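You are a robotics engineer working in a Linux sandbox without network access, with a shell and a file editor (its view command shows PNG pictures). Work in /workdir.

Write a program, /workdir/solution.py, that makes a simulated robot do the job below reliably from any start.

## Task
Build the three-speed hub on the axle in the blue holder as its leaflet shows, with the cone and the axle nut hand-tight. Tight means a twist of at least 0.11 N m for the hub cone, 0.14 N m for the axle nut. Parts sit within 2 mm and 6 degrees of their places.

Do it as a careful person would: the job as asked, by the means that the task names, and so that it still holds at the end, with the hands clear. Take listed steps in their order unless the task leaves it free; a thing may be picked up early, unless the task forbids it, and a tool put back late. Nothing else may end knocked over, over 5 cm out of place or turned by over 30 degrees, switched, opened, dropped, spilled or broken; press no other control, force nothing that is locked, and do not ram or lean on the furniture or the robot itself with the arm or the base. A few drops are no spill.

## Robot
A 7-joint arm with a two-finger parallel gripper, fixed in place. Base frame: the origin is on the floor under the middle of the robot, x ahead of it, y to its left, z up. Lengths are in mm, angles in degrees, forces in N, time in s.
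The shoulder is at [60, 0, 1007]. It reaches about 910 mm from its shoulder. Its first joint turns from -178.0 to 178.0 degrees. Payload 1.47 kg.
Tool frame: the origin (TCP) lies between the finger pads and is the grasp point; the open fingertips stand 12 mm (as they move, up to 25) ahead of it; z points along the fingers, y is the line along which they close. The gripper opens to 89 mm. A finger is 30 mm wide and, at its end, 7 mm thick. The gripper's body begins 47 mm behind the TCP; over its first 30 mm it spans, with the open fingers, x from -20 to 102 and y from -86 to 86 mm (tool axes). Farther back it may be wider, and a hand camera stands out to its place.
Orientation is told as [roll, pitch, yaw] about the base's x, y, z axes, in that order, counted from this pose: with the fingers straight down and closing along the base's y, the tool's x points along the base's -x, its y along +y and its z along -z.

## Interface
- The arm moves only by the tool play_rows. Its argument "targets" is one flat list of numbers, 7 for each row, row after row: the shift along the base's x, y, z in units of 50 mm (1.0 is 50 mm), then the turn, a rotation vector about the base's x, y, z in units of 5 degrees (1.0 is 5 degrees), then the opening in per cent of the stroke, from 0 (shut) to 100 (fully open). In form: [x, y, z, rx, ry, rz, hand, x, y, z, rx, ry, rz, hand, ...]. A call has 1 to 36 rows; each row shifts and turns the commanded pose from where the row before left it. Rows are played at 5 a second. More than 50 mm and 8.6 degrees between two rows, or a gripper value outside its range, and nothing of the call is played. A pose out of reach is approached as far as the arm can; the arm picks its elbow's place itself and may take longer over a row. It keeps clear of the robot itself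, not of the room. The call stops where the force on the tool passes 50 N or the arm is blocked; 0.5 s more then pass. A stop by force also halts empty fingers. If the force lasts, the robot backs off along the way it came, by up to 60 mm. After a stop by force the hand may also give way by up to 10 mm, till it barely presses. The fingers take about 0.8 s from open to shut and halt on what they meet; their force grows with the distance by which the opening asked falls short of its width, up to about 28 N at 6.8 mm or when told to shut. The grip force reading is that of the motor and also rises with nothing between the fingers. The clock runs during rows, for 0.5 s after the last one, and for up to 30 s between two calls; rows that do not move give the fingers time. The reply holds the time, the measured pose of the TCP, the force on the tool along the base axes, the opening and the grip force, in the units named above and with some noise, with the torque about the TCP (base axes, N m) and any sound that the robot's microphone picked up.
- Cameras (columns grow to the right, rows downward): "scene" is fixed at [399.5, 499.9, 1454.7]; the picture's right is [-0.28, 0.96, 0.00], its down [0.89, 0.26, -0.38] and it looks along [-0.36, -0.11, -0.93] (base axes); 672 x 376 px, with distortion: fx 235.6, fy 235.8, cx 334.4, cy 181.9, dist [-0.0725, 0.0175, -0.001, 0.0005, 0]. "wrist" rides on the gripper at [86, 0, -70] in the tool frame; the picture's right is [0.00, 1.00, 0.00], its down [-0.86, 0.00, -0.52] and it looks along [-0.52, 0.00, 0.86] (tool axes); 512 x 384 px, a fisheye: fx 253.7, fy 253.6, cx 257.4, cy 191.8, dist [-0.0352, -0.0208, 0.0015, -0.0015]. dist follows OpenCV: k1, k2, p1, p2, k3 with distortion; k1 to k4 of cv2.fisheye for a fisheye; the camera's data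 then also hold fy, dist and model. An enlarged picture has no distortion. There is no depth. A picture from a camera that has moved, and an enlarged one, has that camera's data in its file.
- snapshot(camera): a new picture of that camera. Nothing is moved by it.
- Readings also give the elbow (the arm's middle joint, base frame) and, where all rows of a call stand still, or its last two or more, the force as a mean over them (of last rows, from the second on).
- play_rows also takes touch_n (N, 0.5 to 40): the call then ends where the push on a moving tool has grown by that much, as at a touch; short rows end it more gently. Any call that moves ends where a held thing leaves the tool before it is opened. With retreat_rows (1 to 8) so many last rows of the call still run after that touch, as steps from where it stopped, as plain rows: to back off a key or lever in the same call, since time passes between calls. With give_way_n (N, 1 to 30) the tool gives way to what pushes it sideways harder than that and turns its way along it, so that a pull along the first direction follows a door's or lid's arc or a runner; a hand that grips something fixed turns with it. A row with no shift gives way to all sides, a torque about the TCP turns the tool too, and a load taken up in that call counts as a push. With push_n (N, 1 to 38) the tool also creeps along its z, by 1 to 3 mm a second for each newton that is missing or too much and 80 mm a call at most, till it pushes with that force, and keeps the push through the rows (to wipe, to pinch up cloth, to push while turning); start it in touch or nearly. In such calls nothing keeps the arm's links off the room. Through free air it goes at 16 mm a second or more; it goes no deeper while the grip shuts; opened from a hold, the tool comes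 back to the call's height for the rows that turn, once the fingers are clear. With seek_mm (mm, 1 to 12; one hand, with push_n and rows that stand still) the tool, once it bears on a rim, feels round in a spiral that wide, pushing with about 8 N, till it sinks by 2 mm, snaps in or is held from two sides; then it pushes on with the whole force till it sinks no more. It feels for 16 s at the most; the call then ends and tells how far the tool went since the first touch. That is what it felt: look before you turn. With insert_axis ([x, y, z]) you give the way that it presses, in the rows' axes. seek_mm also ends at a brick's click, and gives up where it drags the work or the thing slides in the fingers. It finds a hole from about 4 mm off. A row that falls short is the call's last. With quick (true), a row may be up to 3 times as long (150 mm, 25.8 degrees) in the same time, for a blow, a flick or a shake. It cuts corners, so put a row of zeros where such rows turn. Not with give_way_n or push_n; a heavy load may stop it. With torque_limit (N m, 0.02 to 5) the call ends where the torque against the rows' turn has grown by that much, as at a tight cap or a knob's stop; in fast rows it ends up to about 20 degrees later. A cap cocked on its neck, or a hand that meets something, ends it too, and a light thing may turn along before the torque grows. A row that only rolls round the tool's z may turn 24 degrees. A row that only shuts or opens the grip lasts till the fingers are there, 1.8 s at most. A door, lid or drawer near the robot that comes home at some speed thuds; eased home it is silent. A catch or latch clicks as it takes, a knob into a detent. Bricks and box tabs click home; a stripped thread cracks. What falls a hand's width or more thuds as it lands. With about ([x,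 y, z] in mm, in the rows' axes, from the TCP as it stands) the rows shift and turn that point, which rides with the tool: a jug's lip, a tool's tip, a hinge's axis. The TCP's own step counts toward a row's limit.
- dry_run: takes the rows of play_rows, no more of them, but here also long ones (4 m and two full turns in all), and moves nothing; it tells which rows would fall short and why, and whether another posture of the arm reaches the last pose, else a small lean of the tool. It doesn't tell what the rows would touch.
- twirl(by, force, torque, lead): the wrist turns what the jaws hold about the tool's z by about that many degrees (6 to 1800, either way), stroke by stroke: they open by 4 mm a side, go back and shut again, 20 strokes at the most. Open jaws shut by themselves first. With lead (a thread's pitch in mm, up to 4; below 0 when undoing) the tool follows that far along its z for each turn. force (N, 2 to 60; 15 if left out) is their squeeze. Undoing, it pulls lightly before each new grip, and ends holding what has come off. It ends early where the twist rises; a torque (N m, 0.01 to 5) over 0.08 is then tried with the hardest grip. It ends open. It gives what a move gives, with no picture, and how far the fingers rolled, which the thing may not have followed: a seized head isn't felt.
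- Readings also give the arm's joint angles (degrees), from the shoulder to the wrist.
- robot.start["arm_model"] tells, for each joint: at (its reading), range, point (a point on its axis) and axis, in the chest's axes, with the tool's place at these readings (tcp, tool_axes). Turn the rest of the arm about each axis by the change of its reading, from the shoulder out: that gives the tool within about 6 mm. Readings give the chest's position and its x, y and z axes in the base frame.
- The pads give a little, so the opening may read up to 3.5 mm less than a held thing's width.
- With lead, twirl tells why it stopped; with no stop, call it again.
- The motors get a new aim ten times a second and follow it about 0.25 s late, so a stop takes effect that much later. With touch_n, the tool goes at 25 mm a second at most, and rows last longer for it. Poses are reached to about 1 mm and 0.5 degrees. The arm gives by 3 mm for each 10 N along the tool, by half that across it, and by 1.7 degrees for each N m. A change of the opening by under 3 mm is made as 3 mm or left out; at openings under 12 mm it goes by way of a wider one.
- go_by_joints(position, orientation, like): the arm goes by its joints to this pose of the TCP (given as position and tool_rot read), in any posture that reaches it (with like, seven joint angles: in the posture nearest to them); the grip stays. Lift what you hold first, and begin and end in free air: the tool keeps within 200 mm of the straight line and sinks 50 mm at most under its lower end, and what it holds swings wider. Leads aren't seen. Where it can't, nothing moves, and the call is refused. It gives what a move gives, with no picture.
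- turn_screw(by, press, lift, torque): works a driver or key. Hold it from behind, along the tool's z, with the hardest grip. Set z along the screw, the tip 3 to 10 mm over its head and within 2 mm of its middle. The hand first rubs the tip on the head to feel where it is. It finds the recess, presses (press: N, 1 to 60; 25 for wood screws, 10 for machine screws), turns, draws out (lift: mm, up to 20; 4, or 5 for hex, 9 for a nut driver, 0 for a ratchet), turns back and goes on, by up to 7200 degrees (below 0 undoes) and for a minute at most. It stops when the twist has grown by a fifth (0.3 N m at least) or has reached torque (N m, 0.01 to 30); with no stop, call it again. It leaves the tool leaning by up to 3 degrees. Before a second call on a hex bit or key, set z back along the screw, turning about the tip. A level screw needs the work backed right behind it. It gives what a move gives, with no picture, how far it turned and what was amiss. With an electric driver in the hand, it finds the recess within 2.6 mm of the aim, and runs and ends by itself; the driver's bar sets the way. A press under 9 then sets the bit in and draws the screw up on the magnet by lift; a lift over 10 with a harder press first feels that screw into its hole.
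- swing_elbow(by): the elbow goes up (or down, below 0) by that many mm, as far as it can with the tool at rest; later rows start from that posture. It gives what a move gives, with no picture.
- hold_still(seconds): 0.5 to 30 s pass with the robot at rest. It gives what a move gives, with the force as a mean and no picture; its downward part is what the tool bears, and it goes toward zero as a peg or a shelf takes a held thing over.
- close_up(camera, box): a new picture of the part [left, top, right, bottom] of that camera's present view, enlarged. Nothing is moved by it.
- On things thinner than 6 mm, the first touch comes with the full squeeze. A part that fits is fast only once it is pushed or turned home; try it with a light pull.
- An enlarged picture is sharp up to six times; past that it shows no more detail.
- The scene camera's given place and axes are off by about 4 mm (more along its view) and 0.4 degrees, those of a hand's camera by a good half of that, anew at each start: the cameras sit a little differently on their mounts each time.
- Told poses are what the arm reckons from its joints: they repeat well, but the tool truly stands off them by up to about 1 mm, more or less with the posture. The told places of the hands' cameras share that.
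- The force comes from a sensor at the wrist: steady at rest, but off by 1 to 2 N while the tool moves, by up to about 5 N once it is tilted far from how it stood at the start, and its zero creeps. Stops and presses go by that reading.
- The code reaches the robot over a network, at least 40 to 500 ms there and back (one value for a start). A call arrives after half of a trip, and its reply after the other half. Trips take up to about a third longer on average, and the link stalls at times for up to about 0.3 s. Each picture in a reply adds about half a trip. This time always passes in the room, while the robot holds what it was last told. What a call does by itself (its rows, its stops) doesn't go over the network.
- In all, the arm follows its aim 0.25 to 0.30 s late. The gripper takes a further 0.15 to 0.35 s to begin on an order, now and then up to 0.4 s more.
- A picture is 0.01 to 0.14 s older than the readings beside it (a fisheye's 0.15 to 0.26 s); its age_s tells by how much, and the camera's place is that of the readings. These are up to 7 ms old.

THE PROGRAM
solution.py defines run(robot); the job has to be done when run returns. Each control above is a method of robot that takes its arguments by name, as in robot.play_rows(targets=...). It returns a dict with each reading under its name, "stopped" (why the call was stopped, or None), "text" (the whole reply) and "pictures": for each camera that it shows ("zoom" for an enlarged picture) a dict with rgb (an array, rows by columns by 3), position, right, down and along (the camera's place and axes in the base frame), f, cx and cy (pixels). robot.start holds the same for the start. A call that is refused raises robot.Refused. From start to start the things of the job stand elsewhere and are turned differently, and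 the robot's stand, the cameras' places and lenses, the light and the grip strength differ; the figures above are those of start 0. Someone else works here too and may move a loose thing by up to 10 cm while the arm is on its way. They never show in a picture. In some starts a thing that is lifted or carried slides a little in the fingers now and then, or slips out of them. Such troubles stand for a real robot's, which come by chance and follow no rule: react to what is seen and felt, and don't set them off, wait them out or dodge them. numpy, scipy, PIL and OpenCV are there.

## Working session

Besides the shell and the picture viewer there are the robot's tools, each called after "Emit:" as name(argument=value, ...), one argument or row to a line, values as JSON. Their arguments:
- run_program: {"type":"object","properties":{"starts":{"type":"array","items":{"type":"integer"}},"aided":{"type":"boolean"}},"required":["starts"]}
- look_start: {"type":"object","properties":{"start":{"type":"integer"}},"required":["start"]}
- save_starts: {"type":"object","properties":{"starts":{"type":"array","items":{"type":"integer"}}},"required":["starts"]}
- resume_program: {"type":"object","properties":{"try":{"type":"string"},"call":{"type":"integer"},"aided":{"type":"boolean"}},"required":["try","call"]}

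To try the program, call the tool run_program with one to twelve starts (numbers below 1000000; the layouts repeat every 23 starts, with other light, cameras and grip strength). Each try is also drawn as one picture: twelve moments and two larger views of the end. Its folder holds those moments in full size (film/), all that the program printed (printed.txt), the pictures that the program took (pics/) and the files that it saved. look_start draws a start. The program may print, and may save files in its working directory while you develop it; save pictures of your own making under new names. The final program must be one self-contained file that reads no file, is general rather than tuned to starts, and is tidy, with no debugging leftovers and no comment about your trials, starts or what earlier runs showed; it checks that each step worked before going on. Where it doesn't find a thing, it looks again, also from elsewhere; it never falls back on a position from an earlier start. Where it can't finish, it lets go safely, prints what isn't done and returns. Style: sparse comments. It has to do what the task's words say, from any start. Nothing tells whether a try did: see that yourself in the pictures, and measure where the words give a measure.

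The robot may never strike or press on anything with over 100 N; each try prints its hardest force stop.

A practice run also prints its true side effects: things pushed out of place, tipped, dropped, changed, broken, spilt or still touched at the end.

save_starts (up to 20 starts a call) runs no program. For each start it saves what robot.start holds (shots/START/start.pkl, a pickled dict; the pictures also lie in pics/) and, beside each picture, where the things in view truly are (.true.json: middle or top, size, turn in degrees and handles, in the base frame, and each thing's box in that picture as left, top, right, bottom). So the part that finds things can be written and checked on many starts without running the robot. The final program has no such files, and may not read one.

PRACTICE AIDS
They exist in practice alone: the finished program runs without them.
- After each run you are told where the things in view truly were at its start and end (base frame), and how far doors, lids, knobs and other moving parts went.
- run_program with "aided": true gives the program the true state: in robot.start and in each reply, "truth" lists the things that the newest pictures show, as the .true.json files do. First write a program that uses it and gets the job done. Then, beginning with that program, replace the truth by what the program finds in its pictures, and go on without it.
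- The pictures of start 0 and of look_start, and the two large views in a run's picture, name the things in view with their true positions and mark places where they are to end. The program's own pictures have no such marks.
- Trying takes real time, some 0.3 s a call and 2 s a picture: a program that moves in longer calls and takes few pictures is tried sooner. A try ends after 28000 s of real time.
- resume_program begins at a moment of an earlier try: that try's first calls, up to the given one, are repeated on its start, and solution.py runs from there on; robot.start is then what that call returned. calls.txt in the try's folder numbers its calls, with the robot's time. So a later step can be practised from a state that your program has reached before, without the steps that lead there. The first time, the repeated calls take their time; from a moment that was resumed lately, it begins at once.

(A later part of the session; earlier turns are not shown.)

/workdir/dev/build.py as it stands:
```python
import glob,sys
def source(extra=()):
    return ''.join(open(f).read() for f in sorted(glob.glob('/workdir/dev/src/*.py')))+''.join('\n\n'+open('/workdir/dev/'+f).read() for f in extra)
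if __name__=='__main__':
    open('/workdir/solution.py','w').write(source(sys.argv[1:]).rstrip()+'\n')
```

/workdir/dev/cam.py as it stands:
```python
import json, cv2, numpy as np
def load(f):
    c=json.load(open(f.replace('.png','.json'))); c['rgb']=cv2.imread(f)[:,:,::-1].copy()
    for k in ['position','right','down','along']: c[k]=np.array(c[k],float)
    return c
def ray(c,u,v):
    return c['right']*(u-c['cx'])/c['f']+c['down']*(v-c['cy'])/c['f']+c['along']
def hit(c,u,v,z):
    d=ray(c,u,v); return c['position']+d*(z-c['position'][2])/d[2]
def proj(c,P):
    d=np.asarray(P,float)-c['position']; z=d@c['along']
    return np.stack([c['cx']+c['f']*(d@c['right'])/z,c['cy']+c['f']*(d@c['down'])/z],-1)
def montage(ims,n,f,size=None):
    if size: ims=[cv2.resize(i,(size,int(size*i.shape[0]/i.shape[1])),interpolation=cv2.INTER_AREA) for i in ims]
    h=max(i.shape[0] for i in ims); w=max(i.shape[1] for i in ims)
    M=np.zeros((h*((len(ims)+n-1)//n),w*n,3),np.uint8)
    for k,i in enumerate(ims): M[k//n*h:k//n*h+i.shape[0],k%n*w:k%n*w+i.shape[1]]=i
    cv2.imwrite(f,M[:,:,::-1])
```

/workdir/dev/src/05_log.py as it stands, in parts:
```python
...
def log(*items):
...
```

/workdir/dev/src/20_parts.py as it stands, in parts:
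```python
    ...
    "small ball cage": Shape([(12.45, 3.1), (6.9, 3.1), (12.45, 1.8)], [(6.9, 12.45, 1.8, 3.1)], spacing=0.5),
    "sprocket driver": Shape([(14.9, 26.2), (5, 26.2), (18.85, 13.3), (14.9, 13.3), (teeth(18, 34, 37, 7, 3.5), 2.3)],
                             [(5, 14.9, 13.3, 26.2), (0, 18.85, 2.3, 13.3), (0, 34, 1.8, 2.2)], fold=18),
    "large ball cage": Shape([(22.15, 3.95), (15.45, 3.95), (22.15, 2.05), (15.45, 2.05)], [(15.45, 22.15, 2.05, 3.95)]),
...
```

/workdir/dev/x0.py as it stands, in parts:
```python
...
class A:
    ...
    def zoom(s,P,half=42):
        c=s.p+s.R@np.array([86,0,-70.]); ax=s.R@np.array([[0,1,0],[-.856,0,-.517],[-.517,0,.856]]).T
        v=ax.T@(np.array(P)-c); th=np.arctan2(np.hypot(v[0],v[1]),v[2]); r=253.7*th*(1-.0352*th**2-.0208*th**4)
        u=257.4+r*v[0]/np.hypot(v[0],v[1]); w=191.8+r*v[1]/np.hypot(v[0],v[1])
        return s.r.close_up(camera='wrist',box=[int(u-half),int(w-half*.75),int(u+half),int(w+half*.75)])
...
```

Emit:
run_program(
  starts=[0,1,2,3,4,5,6,7],
  aided=true,
)

```text
start 0: the program ran to its end; ended at 59 s after 33 calls; force stops 0; side effects: none; picture: runs/010_start0/film.png
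truly, at the start (base frame, mm): small ball cage middle [418.0, 605.0, 761.0], turned -98.0 degrees; sprocket driver middle [525.0, 671.0, 753.0], turned -114.0 degrees; large ball cage middle [591.0, 569.0, 743.0], turned 91.0 degrees; ball ring middle [690.0, 379.0, 747.0], turned -100.0 degrees; clutch sleeve middle [703.0, 222.0, 745.0], turned 151.0 degrees; sliding clutch middle [677.0, 510.0, 744.0], turned 27.0 degrees; planet carrier middle [575.0, 460.0, 751.0], turned -56.0 degrees; sun gear middle [649.0, 456.0, 744.0], turned -156.0 degrees; planet gear middle [665.0, 277.0, 744.0], turned 56.0 degrees; gear ring middle [538.0, 196.0, 746.0], turned 117.0 degrees; carrier cover middle [491.0, 359.0, 745.0], turned -55.0 degrees; thrust washer middle [405.0, 514.0, 760.0], turned -98.0 degrees; hub shell middle [654.0, 87.0, 774.0], turned -158.0 degrees; small ball cage middle [411.0, 560.0, 761.0], turned -98.0 degrees; lock washer middle [399.0, 468.0, 760.0], turned -98.0 degrees; hub cone middle [472.0, 296.0, 747.0], turned 66.0 degrees
truly, at the end (base frame, mm): small ball cage middle [418.0, 605.0, 761.0], turned -98.0 degrees; sprocket driver middle [525.0, 671.0, 753.0], turned -114.0 degrees; large ball cage middle [591.0, 569.0, 743.0], turned 91.0 degrees; ball ring middle [690.0, 379.0, 747.0], turned -100.0 degrees; clutch sleeve middle [703.0, 222.0, 745.0], turned 151.0 degrees; sliding clutch middle [677.0, 510.0, 744.0], turned 27.0 degrees; planet carrier middle [575.0, 460.0, 751.0], turned -56.0 degrees; sun gear middle [649.0, 456.0, 744.0], turned -156.0 degrees; planet gear middle [408.0, 339.0, 744.0], turned 180.0 degrees; planet gear middle [665.0, 277.0, 744.0], turned 56.0 degrees; gear ring middle [538.0, 196.0, 746.0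], turned 117.0 degrees; carrier cover middle [491.0, 359.0, 745.0], turned -55.0 degrees; thrust washer middle [405.0, 514.0, 760.0], turned -98.0 degrees; hub shell middle [654.0, 87.0, 774.0], turned -158.0 degrees; small ball cage middle [411.0, 560.0, 761.0], turned -98.0 degrees; lock washer middle [399.0, 468.0, 760.0], turned -98.0 degrees

start 1: the program ran to its end; ended at 71 s after 33 calls; force stops 0; side effects: none; picture: runs/010_start1/film.png
truly, at the start (base frame, mm): small ball cage middle [78.0, 549.0, 761.0], turned -39.0 degrees; sprocket driver middle [231.0, 378.0, 753.0], turned 40.0 degrees; large ball cage middle [51.0, 646.0, 743.0], turned 80.0 degrees; ball ring middle [235.0, 559.0, 747.0], turned -147.0 degrees; clutch sleeve middle [469.0, 485.0, 745.0], turned 87.0 degrees; sliding clutch middle [284.0, 655.0, 744.0], turned -100.0 degrees; planet carrier middle [254.0, 762.0, 751.0], turned -47.0 degrees; planet gear middle [412.0, 425.0, 744.0], turned 84.0 degrees; gear ring middle [371.0, 269.0, 746.0], turned -155.0 degrees; carrier cover middle [454.0, 366.0, 745.0], turned 34.0 degrees; thrust washer middle [149.0, 491.0, 760.0], turned -39.0 degrees; hub shell middle [596.0, 339.0, 774.0], turned 119.0 degrees; small ball cage middle [114.0, 520.0, 761.0], turned -39.0 degrees; lock washer middle [185.0, 462.0, 760.0], turned -39.0 degrees; hub cone middle [277.0, 432.0, 747.0], turned 125.0 degrees; axle nut middle [468.0, 212.0, 744.0], turned -163.0 degrees
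truly, at the end (base frame, mm): small ball cage middle [78.0, 549.0, 761.0], turned -39.0 degrees; sprocket driver middle [231.0, 378.0, 753.0], turned 40.0 degrees; large ball cage middle [51.0, 646.0, 743.0], turned 80.0 degrees; ball ring middle [235.0, 559.0, 747.0], turned -147.0 degrees; clutch sleeve middle [469.0, 485.0, 745.0], turned 87.0 degrees; sliding clutch middle [284.0, 655.0, 744.0], turned -100.0 degrees; planet carrier middle [254.0, 762.0, 751.0], turned -47.0 degrees; sun gear middle [357.0, 387.0, 744.0], turned 117.0 degrees; planet gear middle [426.0, 527.0, 744.0], turned 49.0 degrees; planet gear middle [482.0, 306.0, 744.0], turned -8.0 degrees; planet gear middle [412.0, 425.0, 744.0], turned 84.0 degrees; gear ring middle [371.0, 269.0, 746.0], turned -155.0 degrees; carrier cover middle [454.0, 366.0, 745.0], turned 34.0 degrees; thrust washer middle [149.0, 491.0, 760.0], turned -39.0 degrees; hub shell middle [596.0, 339.0, 774.0], turned 119.0 degrees; small ball cage middle [114.0, 520.0, 761.0], turned -39.0 degrees

start 2: the program crashed; ended at 25 s after 10 calls; force stops 0; side effects: none; picture: runs/010_start2/film.png
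truly, at the start (base frame, mm): small ball cage middle [452.0, 82.0, 761.0], turned -53.0 degrees; sprocket driver middle [536.0, 136.0, 753.0], turned -114.0 degrees; large ball cage middle [346.0, 198.0, 743.0], turned 92.0 degrees; ball ring middle [688.0, 164.0, 747.0], turned 110.0 degrees; clutch sleeve middle [661.0, 311.0, 745.0], turned 132.0 degrees; sliding clutch middle [608.0, 76.0, 744.0], turned -109.0 degrees; planet carrier middle [597.0, 230.0, 751.0], turned -129.0 degrees; sun gear middle [460.0, 214.0, 744.0], turned 169.0 degrees; gear ring middle [779.0, -51.0, 746.0], turned 2.0 degrees; carrier cover middle [720.0, -108.0, 745.0], turned 40.0 degrees; thrust washer middle [508.0, 9.0, 760.0], turned -53.0 degrees; hub shell middle [848.0, -160.0, 774.0], turned -118.0 degrees; small ball cage middle [480.0, 45.0, 761.0], turned -53.0 degrees; lock washer middle [536.0, -28.0, 760.0], turned -53.0 degrees; hub cone middle [839.0, 91.0, 747.0], turned 16.0 degrees; long peg board middle [494.0, 27.0, 751.0], turned -53.0 degrees
truly, at the end (base frame, mm): small ball cage middle [452.0, 82.0, 761.0], turned -53.0 degrees; sprocket driver middle [536.0, 136.0, 753.0], turned -114.0 degrees; large ball cage middle [346.0, 198.0, 743.0], turned 92.0 degrees; ball ring middle [688.0, 164.0, 747.0], turned 110.0 degrees; clutch sleeve middle [661.0, 311.0, 745.0], turned 132.0 degrees; sliding clutch middle [608.0, 76.0, 744.0], turned -109.0 degrees; planet carrier middle [597.0, 230.0, 751.0], turned -129.0 degrees; sun gear middle [460.0, 214.0, 744.0], turned 169.0 degrees; planet gear middle [645.0, 10.0, 744.0], turned -71.0 degrees; planet gear middle [694.0, -162.0, 744.0], turned -152.0 degrees; planet gear middle [808.0, 15.0, 744.0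], turned -119.0 degrees; gear ring middle [779.0, -51.0, 746.0], turned 2.0 degrees; carrier cover middle [720.0, -108.0, 745.0], turned 40.0 degrees; thrust washer middle [508.0, 9.0, 760.0], turned -53.0 degrees; hub shell middle [848.0, -160.0, 774.0], turned -118.0 degrees; small ball cage middle [480.0, 45.0, 761.0], turned -53.0 degrees
Traceback (most recent call last):
  File "solution.py", line 700, in run
    b=Bench(robot); b.find_holder(); b.calibrate()
                                     ~~~~~~~~~~~^^
  File "solution.py", line 669, in calibrate
    self.fly(self.tip + out * heading(facing) + aside * heading(facing + 90) + up * UP, hand_axes(facing))
    ~~~~~~~~^^^^^^^^^^^^^^^^^^^^^^^^^^^^^^^^^^^^^^^^^^^^^^^^^^^^^^^^^^^^^^^^^^^^^^^^^^^^^^^^^^^^^^^^^^^^^^
  File "solution.py", line 617, in fly
    raise Trouble("the arm does not get to its aim")
<run_path>.Trouble: the arm does not get to its aim

start 3: the program ran to its end; ended at 57 s after 33 calls; force stops 0; side effects: none; picture: runs/010_start3/film.png
truly, at the start (base frame, mm): small ball cage middle [442.0, 428.0, 761.0], turned -92.0 degrees; sprocket driver middle [560.0, 537.0, 753.0], turned -176.0 degrees; large ball cage middle [487.0, 217.0, 743.0], turned 39.0 degrees; ball ring middle [617.0, 320.0, 747.0], turned 108.0 degrees; clutch sleeve middle [548.0, 386.0, 745.0], turned 175.0 degrees; sliding clutch middle [702.0, 375.0, 744.0], turned -112.0 degrees; planet carrier middle [693.0, 453.0, 751.0], turned 1.0 degrees; sun gear middle [506.0, 383.0, 744.0], turned 22.0 degrees; planet gear middle [446.0, 26.0, 744.0], turned 152.0 degrees; planet gear middle [380.0, 240.0, 744.0], turned 3.0 degrees; gear ring middle [600.0, 58.0, 746.0], turned -39.0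 degrees; carrier cover middle [695.0, 225.0, 745.0], turned -67.0 degrees; thrust washer middle [439.0, 336.0, 760.0], turned -92.0 degrees; hub shell middle [453.0, 100.0, 774.0], turned -25.0 degrees; small ball cage middle [440.0, 382.0, 761.0], turned -92.0 degrees; lock washer middle [437.0, 290.0, 760.0], turned -92.0 degrees
truly, at the end (base frame, mm): small ball cage middle [442.0, 428.0, 761.0], turned -92.0 degrees; sprocket driver middle [560.0, 537.0, 753.0], turned -176.0 degrees; large ball cage middle [487.0, 217.0, 743.0], turned 39.0 degrees; ball ring middle [617.0, 320.0, 747.0], turned 108.0 degrees; clutch sleeve middle [548.0, 386.0, 745.0], turned 175.0 degrees; sliding clutch middle [702.0, 375.0, 744.0], turned -112.0 degrees; planet carrier middle [693.0, 453.0, 751.0], turned 1.0 degrees; sun gear middle [506.0, 383.0, 744.0], turned 22.0 degrees; planet gear middle [446.0, 26.0, 744.0], turned 152.0 degrees; planet gear middle [529.0, -18.0, 744.0], turned -179.0 degrees; gear ring middle [600.0, 58.0, 746.0], turned -39.0 degrees; carrier cover middle [695.0, 225.0, 745.0], turned -67.0 degrees; thrust washer middle [439.0, 336.0, 760.0], turned -92.0 degrees; hub shell middle [453.0, 100.0, 774.0], turned -25.0 degrees; small ball cage middle [440.0, 382.0, 761.0], turned -92.0 degrees; lock washer middle [437.0, 290.0, 760.0], turned -92.0 degrees

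start 4: the program ran to its end; ended at 58 s after 33 calls; force stops 0; side effects: none; picture: runs/010_start4/film.png
truly, at the start (base frame, mm): small ball cage middle [45.0, 554.0, 761.0], turned -46.0 degrees; sprocket driver middle [239.0, 766.0, 753.0], turned 48.0 degrees; large ball cage middle [113.0, 720.0, 743.0], turned 104.0 degrees; ball ring middle [384.0, 352.0, 747.0], turned -158.0 degrees; clutch sleeve middle [323.0, 270.0, 745.0], turned -44.0 degrees; sliding clutch middle [231.0, 550.0, 744.0], turned -9.0 degrees; planet carrier middle [207.0, 654.0, 751.0], turned 53.0 degrees; sun gear middle [97.0, 655.0, 744.0], turned 72.0 degrees; planet gear middle [429.0, 525.0, 744.0], turned -112.0 degrees; planet gear middle [513.0, 209.0, 744.0], turned 151.0 degrees; planet gear middle [269.0, 583.0, 744.0], turned 78.0 degrees; gear ring middle [300.0, 420.0, 746.0], turned -175.0 degrees; carrier cover middle [682.0, 415.0, 745.0], turned -73.0 degrees; thrust washer middle [109.0, 488.0, 760.0], turned -46.0 degrees; hub shell middle [480.0, 429.0, 774.0], turned -85.0 degrees; small ball cage middle [77.0, 521.0, 761.0], turned -46.0 degrees
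truly, at the end (base frame, mm): small ball cage middle [45.0, 554.0, 761.0], turned -46.0 degrees; sprocket driver middle [239.0, 766.0, 753.0], turned 48.0 degrees; large ball cage middle [113.0, 720.0, 743.0], turned 104.0 degrees; ball ring middle [384.0, 352.0, 747.0], turned -158.0 degrees; clutch sleeve middle [323.0, 270.0, 745.0], turned -44.0 degrees; sliding clutch middle [231.0, 550.0, 744.0], turned -9.0 degrees; planet carrier middle [207.0, 654.0, 751.0], turned 53.0 degrees; sun gear middle [97.0, 655.0, 744.0], turned 72.0 degrees; planet gear middle [429.0, 525.0, 744.0], turned -112.0 degrees; planet gear middle [513.0, 209.0, 744.0], turned 151.0 degrees; planet gear middle [269.0, 583.0, 744.0], turned 78.0 degrees; gear ring middle [300.0, 420.0, 746.0], turned -175.0 degrees; carrier cover middle [682.0, 415.0, 745.0], turned -73.0 degrees; thrust washer middle [109.0, 488.0, 760.0], turned -46.0 degrees; hub shell middle [480.0, 429.0, 774.0], turned -85.0 degrees; small ball cage middle [77.0, 521.0, 761.0], turned -46.0 degrees

start 5: the program ran to its end; ended at 58 s after 33 calls; force stops 0; side effects: none; picture: runs/010_start5/film.png
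truly, at the start (base frame, mm): small ball cage middle [419.0, 461.0, 761.0], turned -84.0 degrees; sprocket driver middle [536.0, 410.0, 753.0], turned 12.0 degrees; large ball cage middle [468.0, 58.0, 743.0], turned -73.0 degrees; ball ring middle [665.0, 101.0, 747.0], turned 16.0 degrees; clutch sleeve middle [662.0, 270.0, 745.0], turned -84.0 degrees; sliding clutch middle [608.0, 276.0, 744.0], turned 41.0 degrees; planet carrier middle [770.0, 485.0, 751.0], turned 178.0 degrees; planet gear middle [671.0, 233.0, 744.0], turned 137.0 degrees; planet gear middle [397.0, 1.0, 744.0], turned 118.0 degrees; gear ring middle [559.0, -71.0, 746.0], turned 71.0 degrees; carrier cover middle [393.0, 116.0, 745.0], turned -51.0 degrees; thrust washer middle [428.0, 369.0, 760.0], turned -84.0 degrees; hub shell middle [669.0, -45.0, 774.0], turned -70.0 degrees; small ball cage middle [423.0, 415.0, 761.0], turned -84.0 degrees; hub cone middle [484.0, 139.0, 747.0], turned 109.0 degrees; axle nut middle [525.0, 94.0, 744.0], turned -155.0 degrees
truly, at the end (base frame, mm): small ball cage middle [419.0, 461.0, 761.0], turned -84.0 degrees; sprocket driver middle [536.0, 410.0, 753.0], turned 12.0 degrees; large ball cage middle [468.0, 58.0, 743.0], turned -73.0 degrees; ball ring middle [665.0, 101.0, 747.0], turned 16.0 degrees; clutch sleeve middle [662.0, 270.0, 745.0], turned -84.0 degrees; sliding clutch middle [608.0, 276.0, 744.0], turned 41.0 degrees; planet carrier middle [770.0, 485.0, 751.0], turned 178.0 degrees; sun gear middle [528.0, 306.0, 744.0], turned -108.0 degrees; planet gear middle [671.0, 233.0, 744.0], turned 137.0 degrees; planet gear middle [397.0, 1.0, 744.0], turned 118.0 degrees; gear ring middle [559.0, -71.0, 746.0], turned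 71.0 degrees; carrier cover middle [393.0, 116.0, 745.0], turned -51.0 degrees; thrust washer middle [428.0, 369.0, 760.0], turned -84.0 degrees; hub shell middle [669.0, -45.0, 774.0], turned -70.0 degrees; small ball cage middle [423.0, 415.0, 761.0], turned -84.0 degrees; lock washer middle [433.0, 323.0, 760.0], turned -84.0 degrees

start 6: the program ran to its end; ended at 67 s after 33 calls; force stops 0; side effects: none; picture: runs/010_start6/film.png
truly, at the start (base frame, mm): small ball cage middle [362.0, 403.0, 761.0], turned -94.0 degrees; sprocket driver middle [494.0, 493.0, 753.0], turned 12.0 degrees; large ball cage middle [386.0, 193.0, 743.0], turned -82.0 degrees; ball ring middle [539.0, 315.0, 747.0], turned 139.0 degrees; clutch sleeve middle [483.0, 54.0, 745.0], turned 73.0 degrees; sliding clutch middle [636.0, 466.0, 744.0], turned -93.0 degrees; planet carrier middle [385.0, 478.0, 751.0], turned 64.0 degrees; sun gear middle [619.0, 271.0, 744.0], turned -4.0 degrees; planet gear middle [465.0, 121.0, 744.0], turned -59.0 degrees; planet gear middle [459.0, 219.0, 744.0], turned -132.0 degrees; planet gear middle [332.0, 104.0, 744.0], turned -125.0 degrees; gear ring middle [468.0, -28.0, 746.0], turned 75.0 degrees; carrier cover middle [408.0, 103.0, 745.0], turned -130.0 degrees; thrust washer middle [355.0, 311.0, 760.0], turned -94.0 degrees; hub shell middle [576.0, -72.0, 774.0], turned -136.0 degrees; small ball cage middle [358.0, 357.0, 761.0], turned -94.0 degrees
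truly, at the end (base frame, mm): small ball cage middle [362.0, 403.0, 761.0], turned -94.0 degrees; sprocket driver middle [494.0, 493.0, 753.0], turned 12.0 degrees; large ball cage middle [386.0, 193.0, 743.0], turned -82.0 degrees; ball ring middle [539.0, 315.0, 747.0], turned 139.0 degrees; clutch sleeve middle [483.0, 54.0, 745.0], turned 73.0 degrees; sliding clutch middle [636.0, 466.0, 744.0], turned -93.0 degrees; planet carrier middle [385.0, 478.0, 751.0], turned 64.0 degrees; sun gear middle [619.0, 271.0, 744.0], turned -4.0 degrees; planet gear middle [465.0, 121.0, 744.0], turned -59.0 degrees; planet gear middle [459.0, 219.0, 744.0], turned -132.0 degrees; planet gear middle [332.0, 104.0, 744.0], turned -125.0 degrees; gear ring middle [468.0, -28.0, 746.0], turned 75.0 degrees; carrier cover middle [408.0, 103.0, 745.0], turned -130.0 degrees; thrust washer middle [355.0, 311.0, 760.0], turned -94.0 degrees; hub shell middle [576.0, -72.0, 774.0], turned -136.0 degrees; small ball cage middle [358.0, 357.0, 761.0], turned -94.0 degrees

start 7: the program ran to its end; ended at 56 s after 33 calls; force stops 0; side effects: none; picture: runs/010_start7/film.png
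truly, at the start (base frame, mm): small ball cage middle [437.0, 610.0, 761.0], turned -90.0 degrees; sprocket driver middle [537.0, 472.0, 753.0], turned 154.0 degrees; large ball cage middle [428.0, 364.0, 743.0], turned 116.0 degrees; ball ring middle [646.0, 592.0, 747.0], turned 137.0 degrees; sliding clutch middle [551.0, 143.0, 744.0], turned -79.0 degrees; planet carrier middle [549.0, 685.0, 751.0], turned -118.0 degrees; sun gear middle [435.0, 693.0, 744.0], turned -169.0 degrees; gear ring middle [632.0, 411.0, 746.0], turned -179.0 degrees; carrier cover middle [669.0, 327.0, 745.0], turned 58.0 degrees; thrust washer middle [437.0, 518.0, 760.0], turned -90.0 degrees; hub shell middle [456.0, 142.0, 774.0], turned 173.0 degrees; small ball cage middle [437.0, 564.0, 761.0], turned -90.0 degrees; lock washer middle [436.0, 472.0, 760.0], turned -90.0 degrees; hub cone middle [399.0, 224.0, 747.0], turned 115.0 degrees; axle nut middle [589.0, 234.0, 744.0], turned 20.0 degrees
truly, at the end (base frame, mm): small ball cage middle [437.0, 610.0, 761.0], turned -90.0 degrees; sprocket driver middle [537.0, 472.0, 753.0], turned 154.0 degrees; large ball cage middle [428.0, 364.0, 743.0], turned 116.0 degrees; ball ring middle [646.0, 592.0, 747.0], turned 137.0 degrees; clutch sleeve middle [533.0, 217.0, 745.0], turned -2.0 degrees; sliding clutch middle [551.0, 143.0, 744.0], turned -79.0 degrees; planet carrier middle [549.0, 685.0, 751.0], turned -118.0 degrees; sun gear middle [435.0, 693.0, 744.0], turned -169.0 degrees; planet gear middle [678.0, 167.0, 744.0], turned 72.0 degrees; planet gear middle [662.0, 252.0, 744.0], turned -9.0 degrees; planet gear middle [528.0, 250.0, 744.0], turned -78.0 degrees; gear ring middle [632.0, 411.0, 746.0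], turned -179.0 degrees; carrier cover middle [669.0, 327.0, 745.0], turned 58.0 degrees; thrust washer middle [437.0, 518.0, 760.0], turned -90.0 degrees; hub shell middle [456.0, 142.0, 774.0], turned 173.0 degrees; small ball cage middle [437.0, 564.0, 761.0], turned -90.0 degrees
```

```bash
cd /workdir/dev; sed -i 's/(teeth(18, 34, 37, 7, 3.5), 2.3)/(teeth(18, 33.7, 38.3, 8.7, 3.8), 2.9)/; s/(0, 18.85, 2.3, 13.3), (0, 34, 1.8, 2.2)/(0, 18.85, 2.9, 13.3), (0, 33.7, 0.5, 2.9)/' src/20_parts.py; cat ../runs/010_start2/log.txt; grep -h -e holder -e mount ../runs/010_start[013-7]/log.txt; cat > /tmp/t.py <<'E'
import sys; sys.path.insert(0,'/workdir/dev')
from lib import *
ims=[]
for s in (0,4):
    F=sorted(glob.glob(f'../runs/010_start{s}/pics/*zoom.png'))[-8:]
    ims+=[load(F[i])['rgb'] for i in ([4,5,6,7,3,2,1,0] if s==0 else [4,6,3,1])]
montage(ims,4,'/tmp/a.png',460)
E
python3 /tmp/t.py
```

```text
holder 0.76 [710.21 55.18 745.42 45.02 0.00 0.00]
cal 0.75 [710.81 53.22 746.06 45.14 0.12 0.18]
cal 0.74 [711.83 54.41 746.27 45.14 -0.12 0.06]
holder 0.74 [590.02 337.95 737.33 179.93 0.00 0.00]
mount [3.09 1.35 -3.14 -0.01 -0.06 -0.16] [590.31 335.01 740.50 0.04 0.00 0.03] [0.71 0.73 0.70 0.71 0.54]
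holder 0.76 [358.90 475.70 741.57 45.19 0.00 0.00]
mount [-0.60 -0.51 1.69 0.00 -0.36 0.36] [357.14 476.84 740.20 44.74 -0.09 -0.01] [0.73 0.66 0.73 0.75 0.74]
holder 0.74 [593.15 184.92 743.69 180.12 0.00 0.00]
mount [0.06 0.17 3.56 -0.16 -0.17 -0.28] [589.92 185.43 740.60 0.33 -0.04 -0.00] [0.75 0.73 0.73 0.76 0.75]
holder 0.73 [359.06 477.08 737.87 44.83 0.00 0.00]
mount [-0.88 1.32 -1.22 0.01 0.08 -0.52] [356.88 477.02 740.50 45.44 -0.09 0.01] [0.61 0.70 0.69 0.71 0.72]
holder 0.70 [592.86 189.51 741.23 179.73 0.00 0.00]
mount [0.36 0.95 1.24 -0.07 0.51 -0.56] [591.42 186.23 741.20 0.43 0.06 -0.23] [0.71 0.72 0.67 0.72 0.70]
holder 0.77 [538.15 182.58 737.89 180.06 0.00 0.00]
mount [-1.15 -2.04 -0.20 -0.09 -0.09 -0.22] [538.73 184.76 739.80 0.24 -0.07 0.11] [0.75 0.72 0.72 0.74 0.73]
holder 0.70 [588.94 333.92 740.01 -0.05 0.00 0.00]
mount [-0.74 -3.23 -0.70 -0.08 -0.04 0.22] [590.08 335.23 740.90 -0.28 0.07 -0.06] [0.70 0.73 0.66 0.72 0.71]
```

View /tmp/a.png

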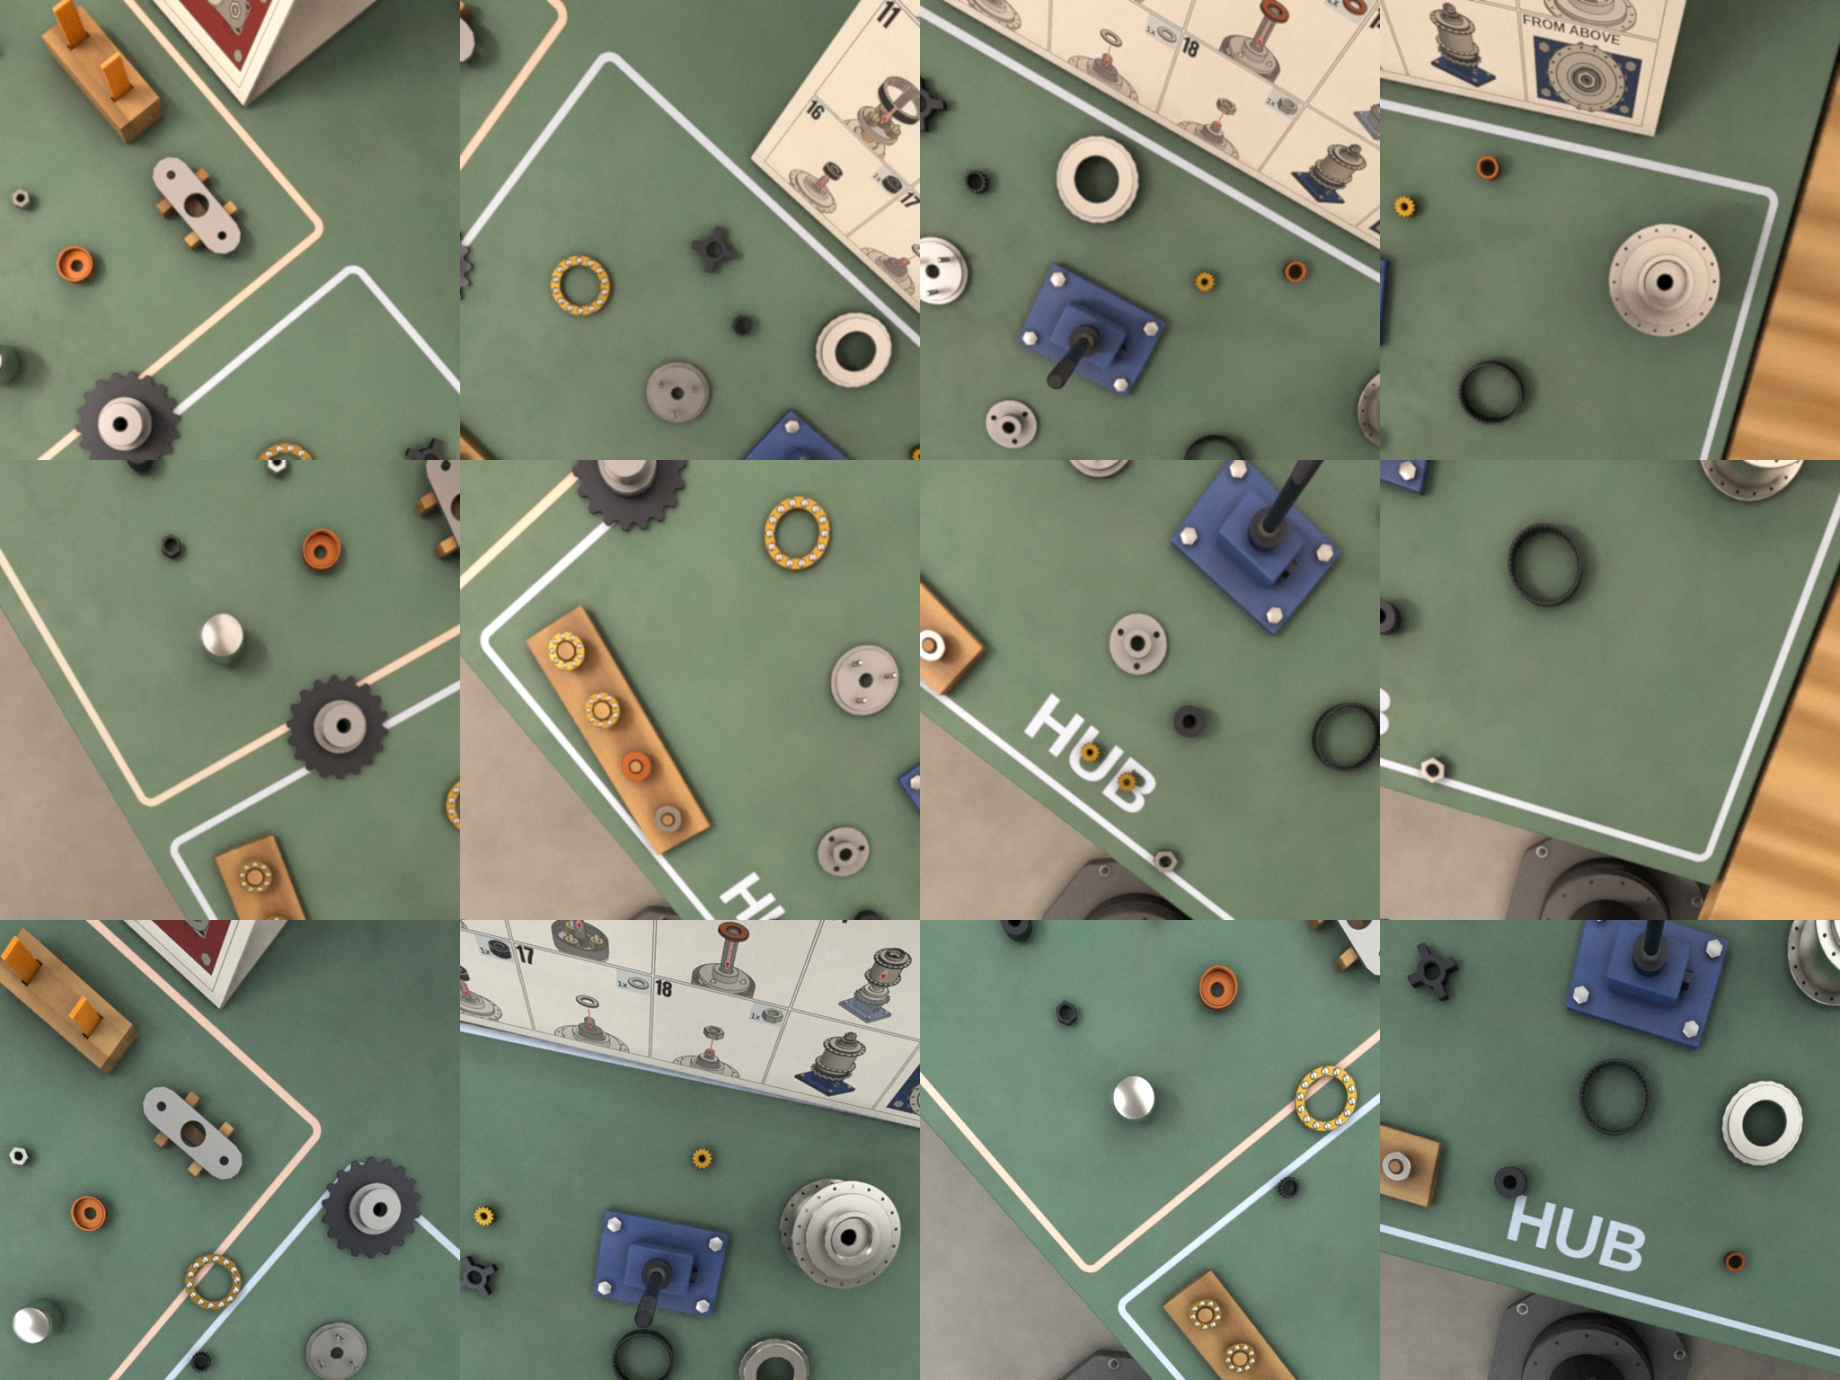

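```bash
cd /workdir; ls; ls dev dev/src; wc -l dev/src/*.py
```

```text
dev
pics
runs
shots
solution.py
start0
dev:
build.py
cal.py
cam.py
dims.py
dims2.py
lib.py
src
t_cal.py
t_survey.py
x0.py

dev/src:
00_head.py
05_log.py
10_shape.py
20_parts.py
30_vision.py
40_arm.py
50_find.py
70_bench.py
   57 dev/src/00_head.py
   13 dev/src/05_log.py
   80 dev/src/10_shape.py
   45 dev/src/20_parts.py
  204 dev/src/30_vision.py
  155 dev/src/40_arm.py
   39 dev/src/50_find.py
  103 dev/src/70_bench.py
  696 total
```

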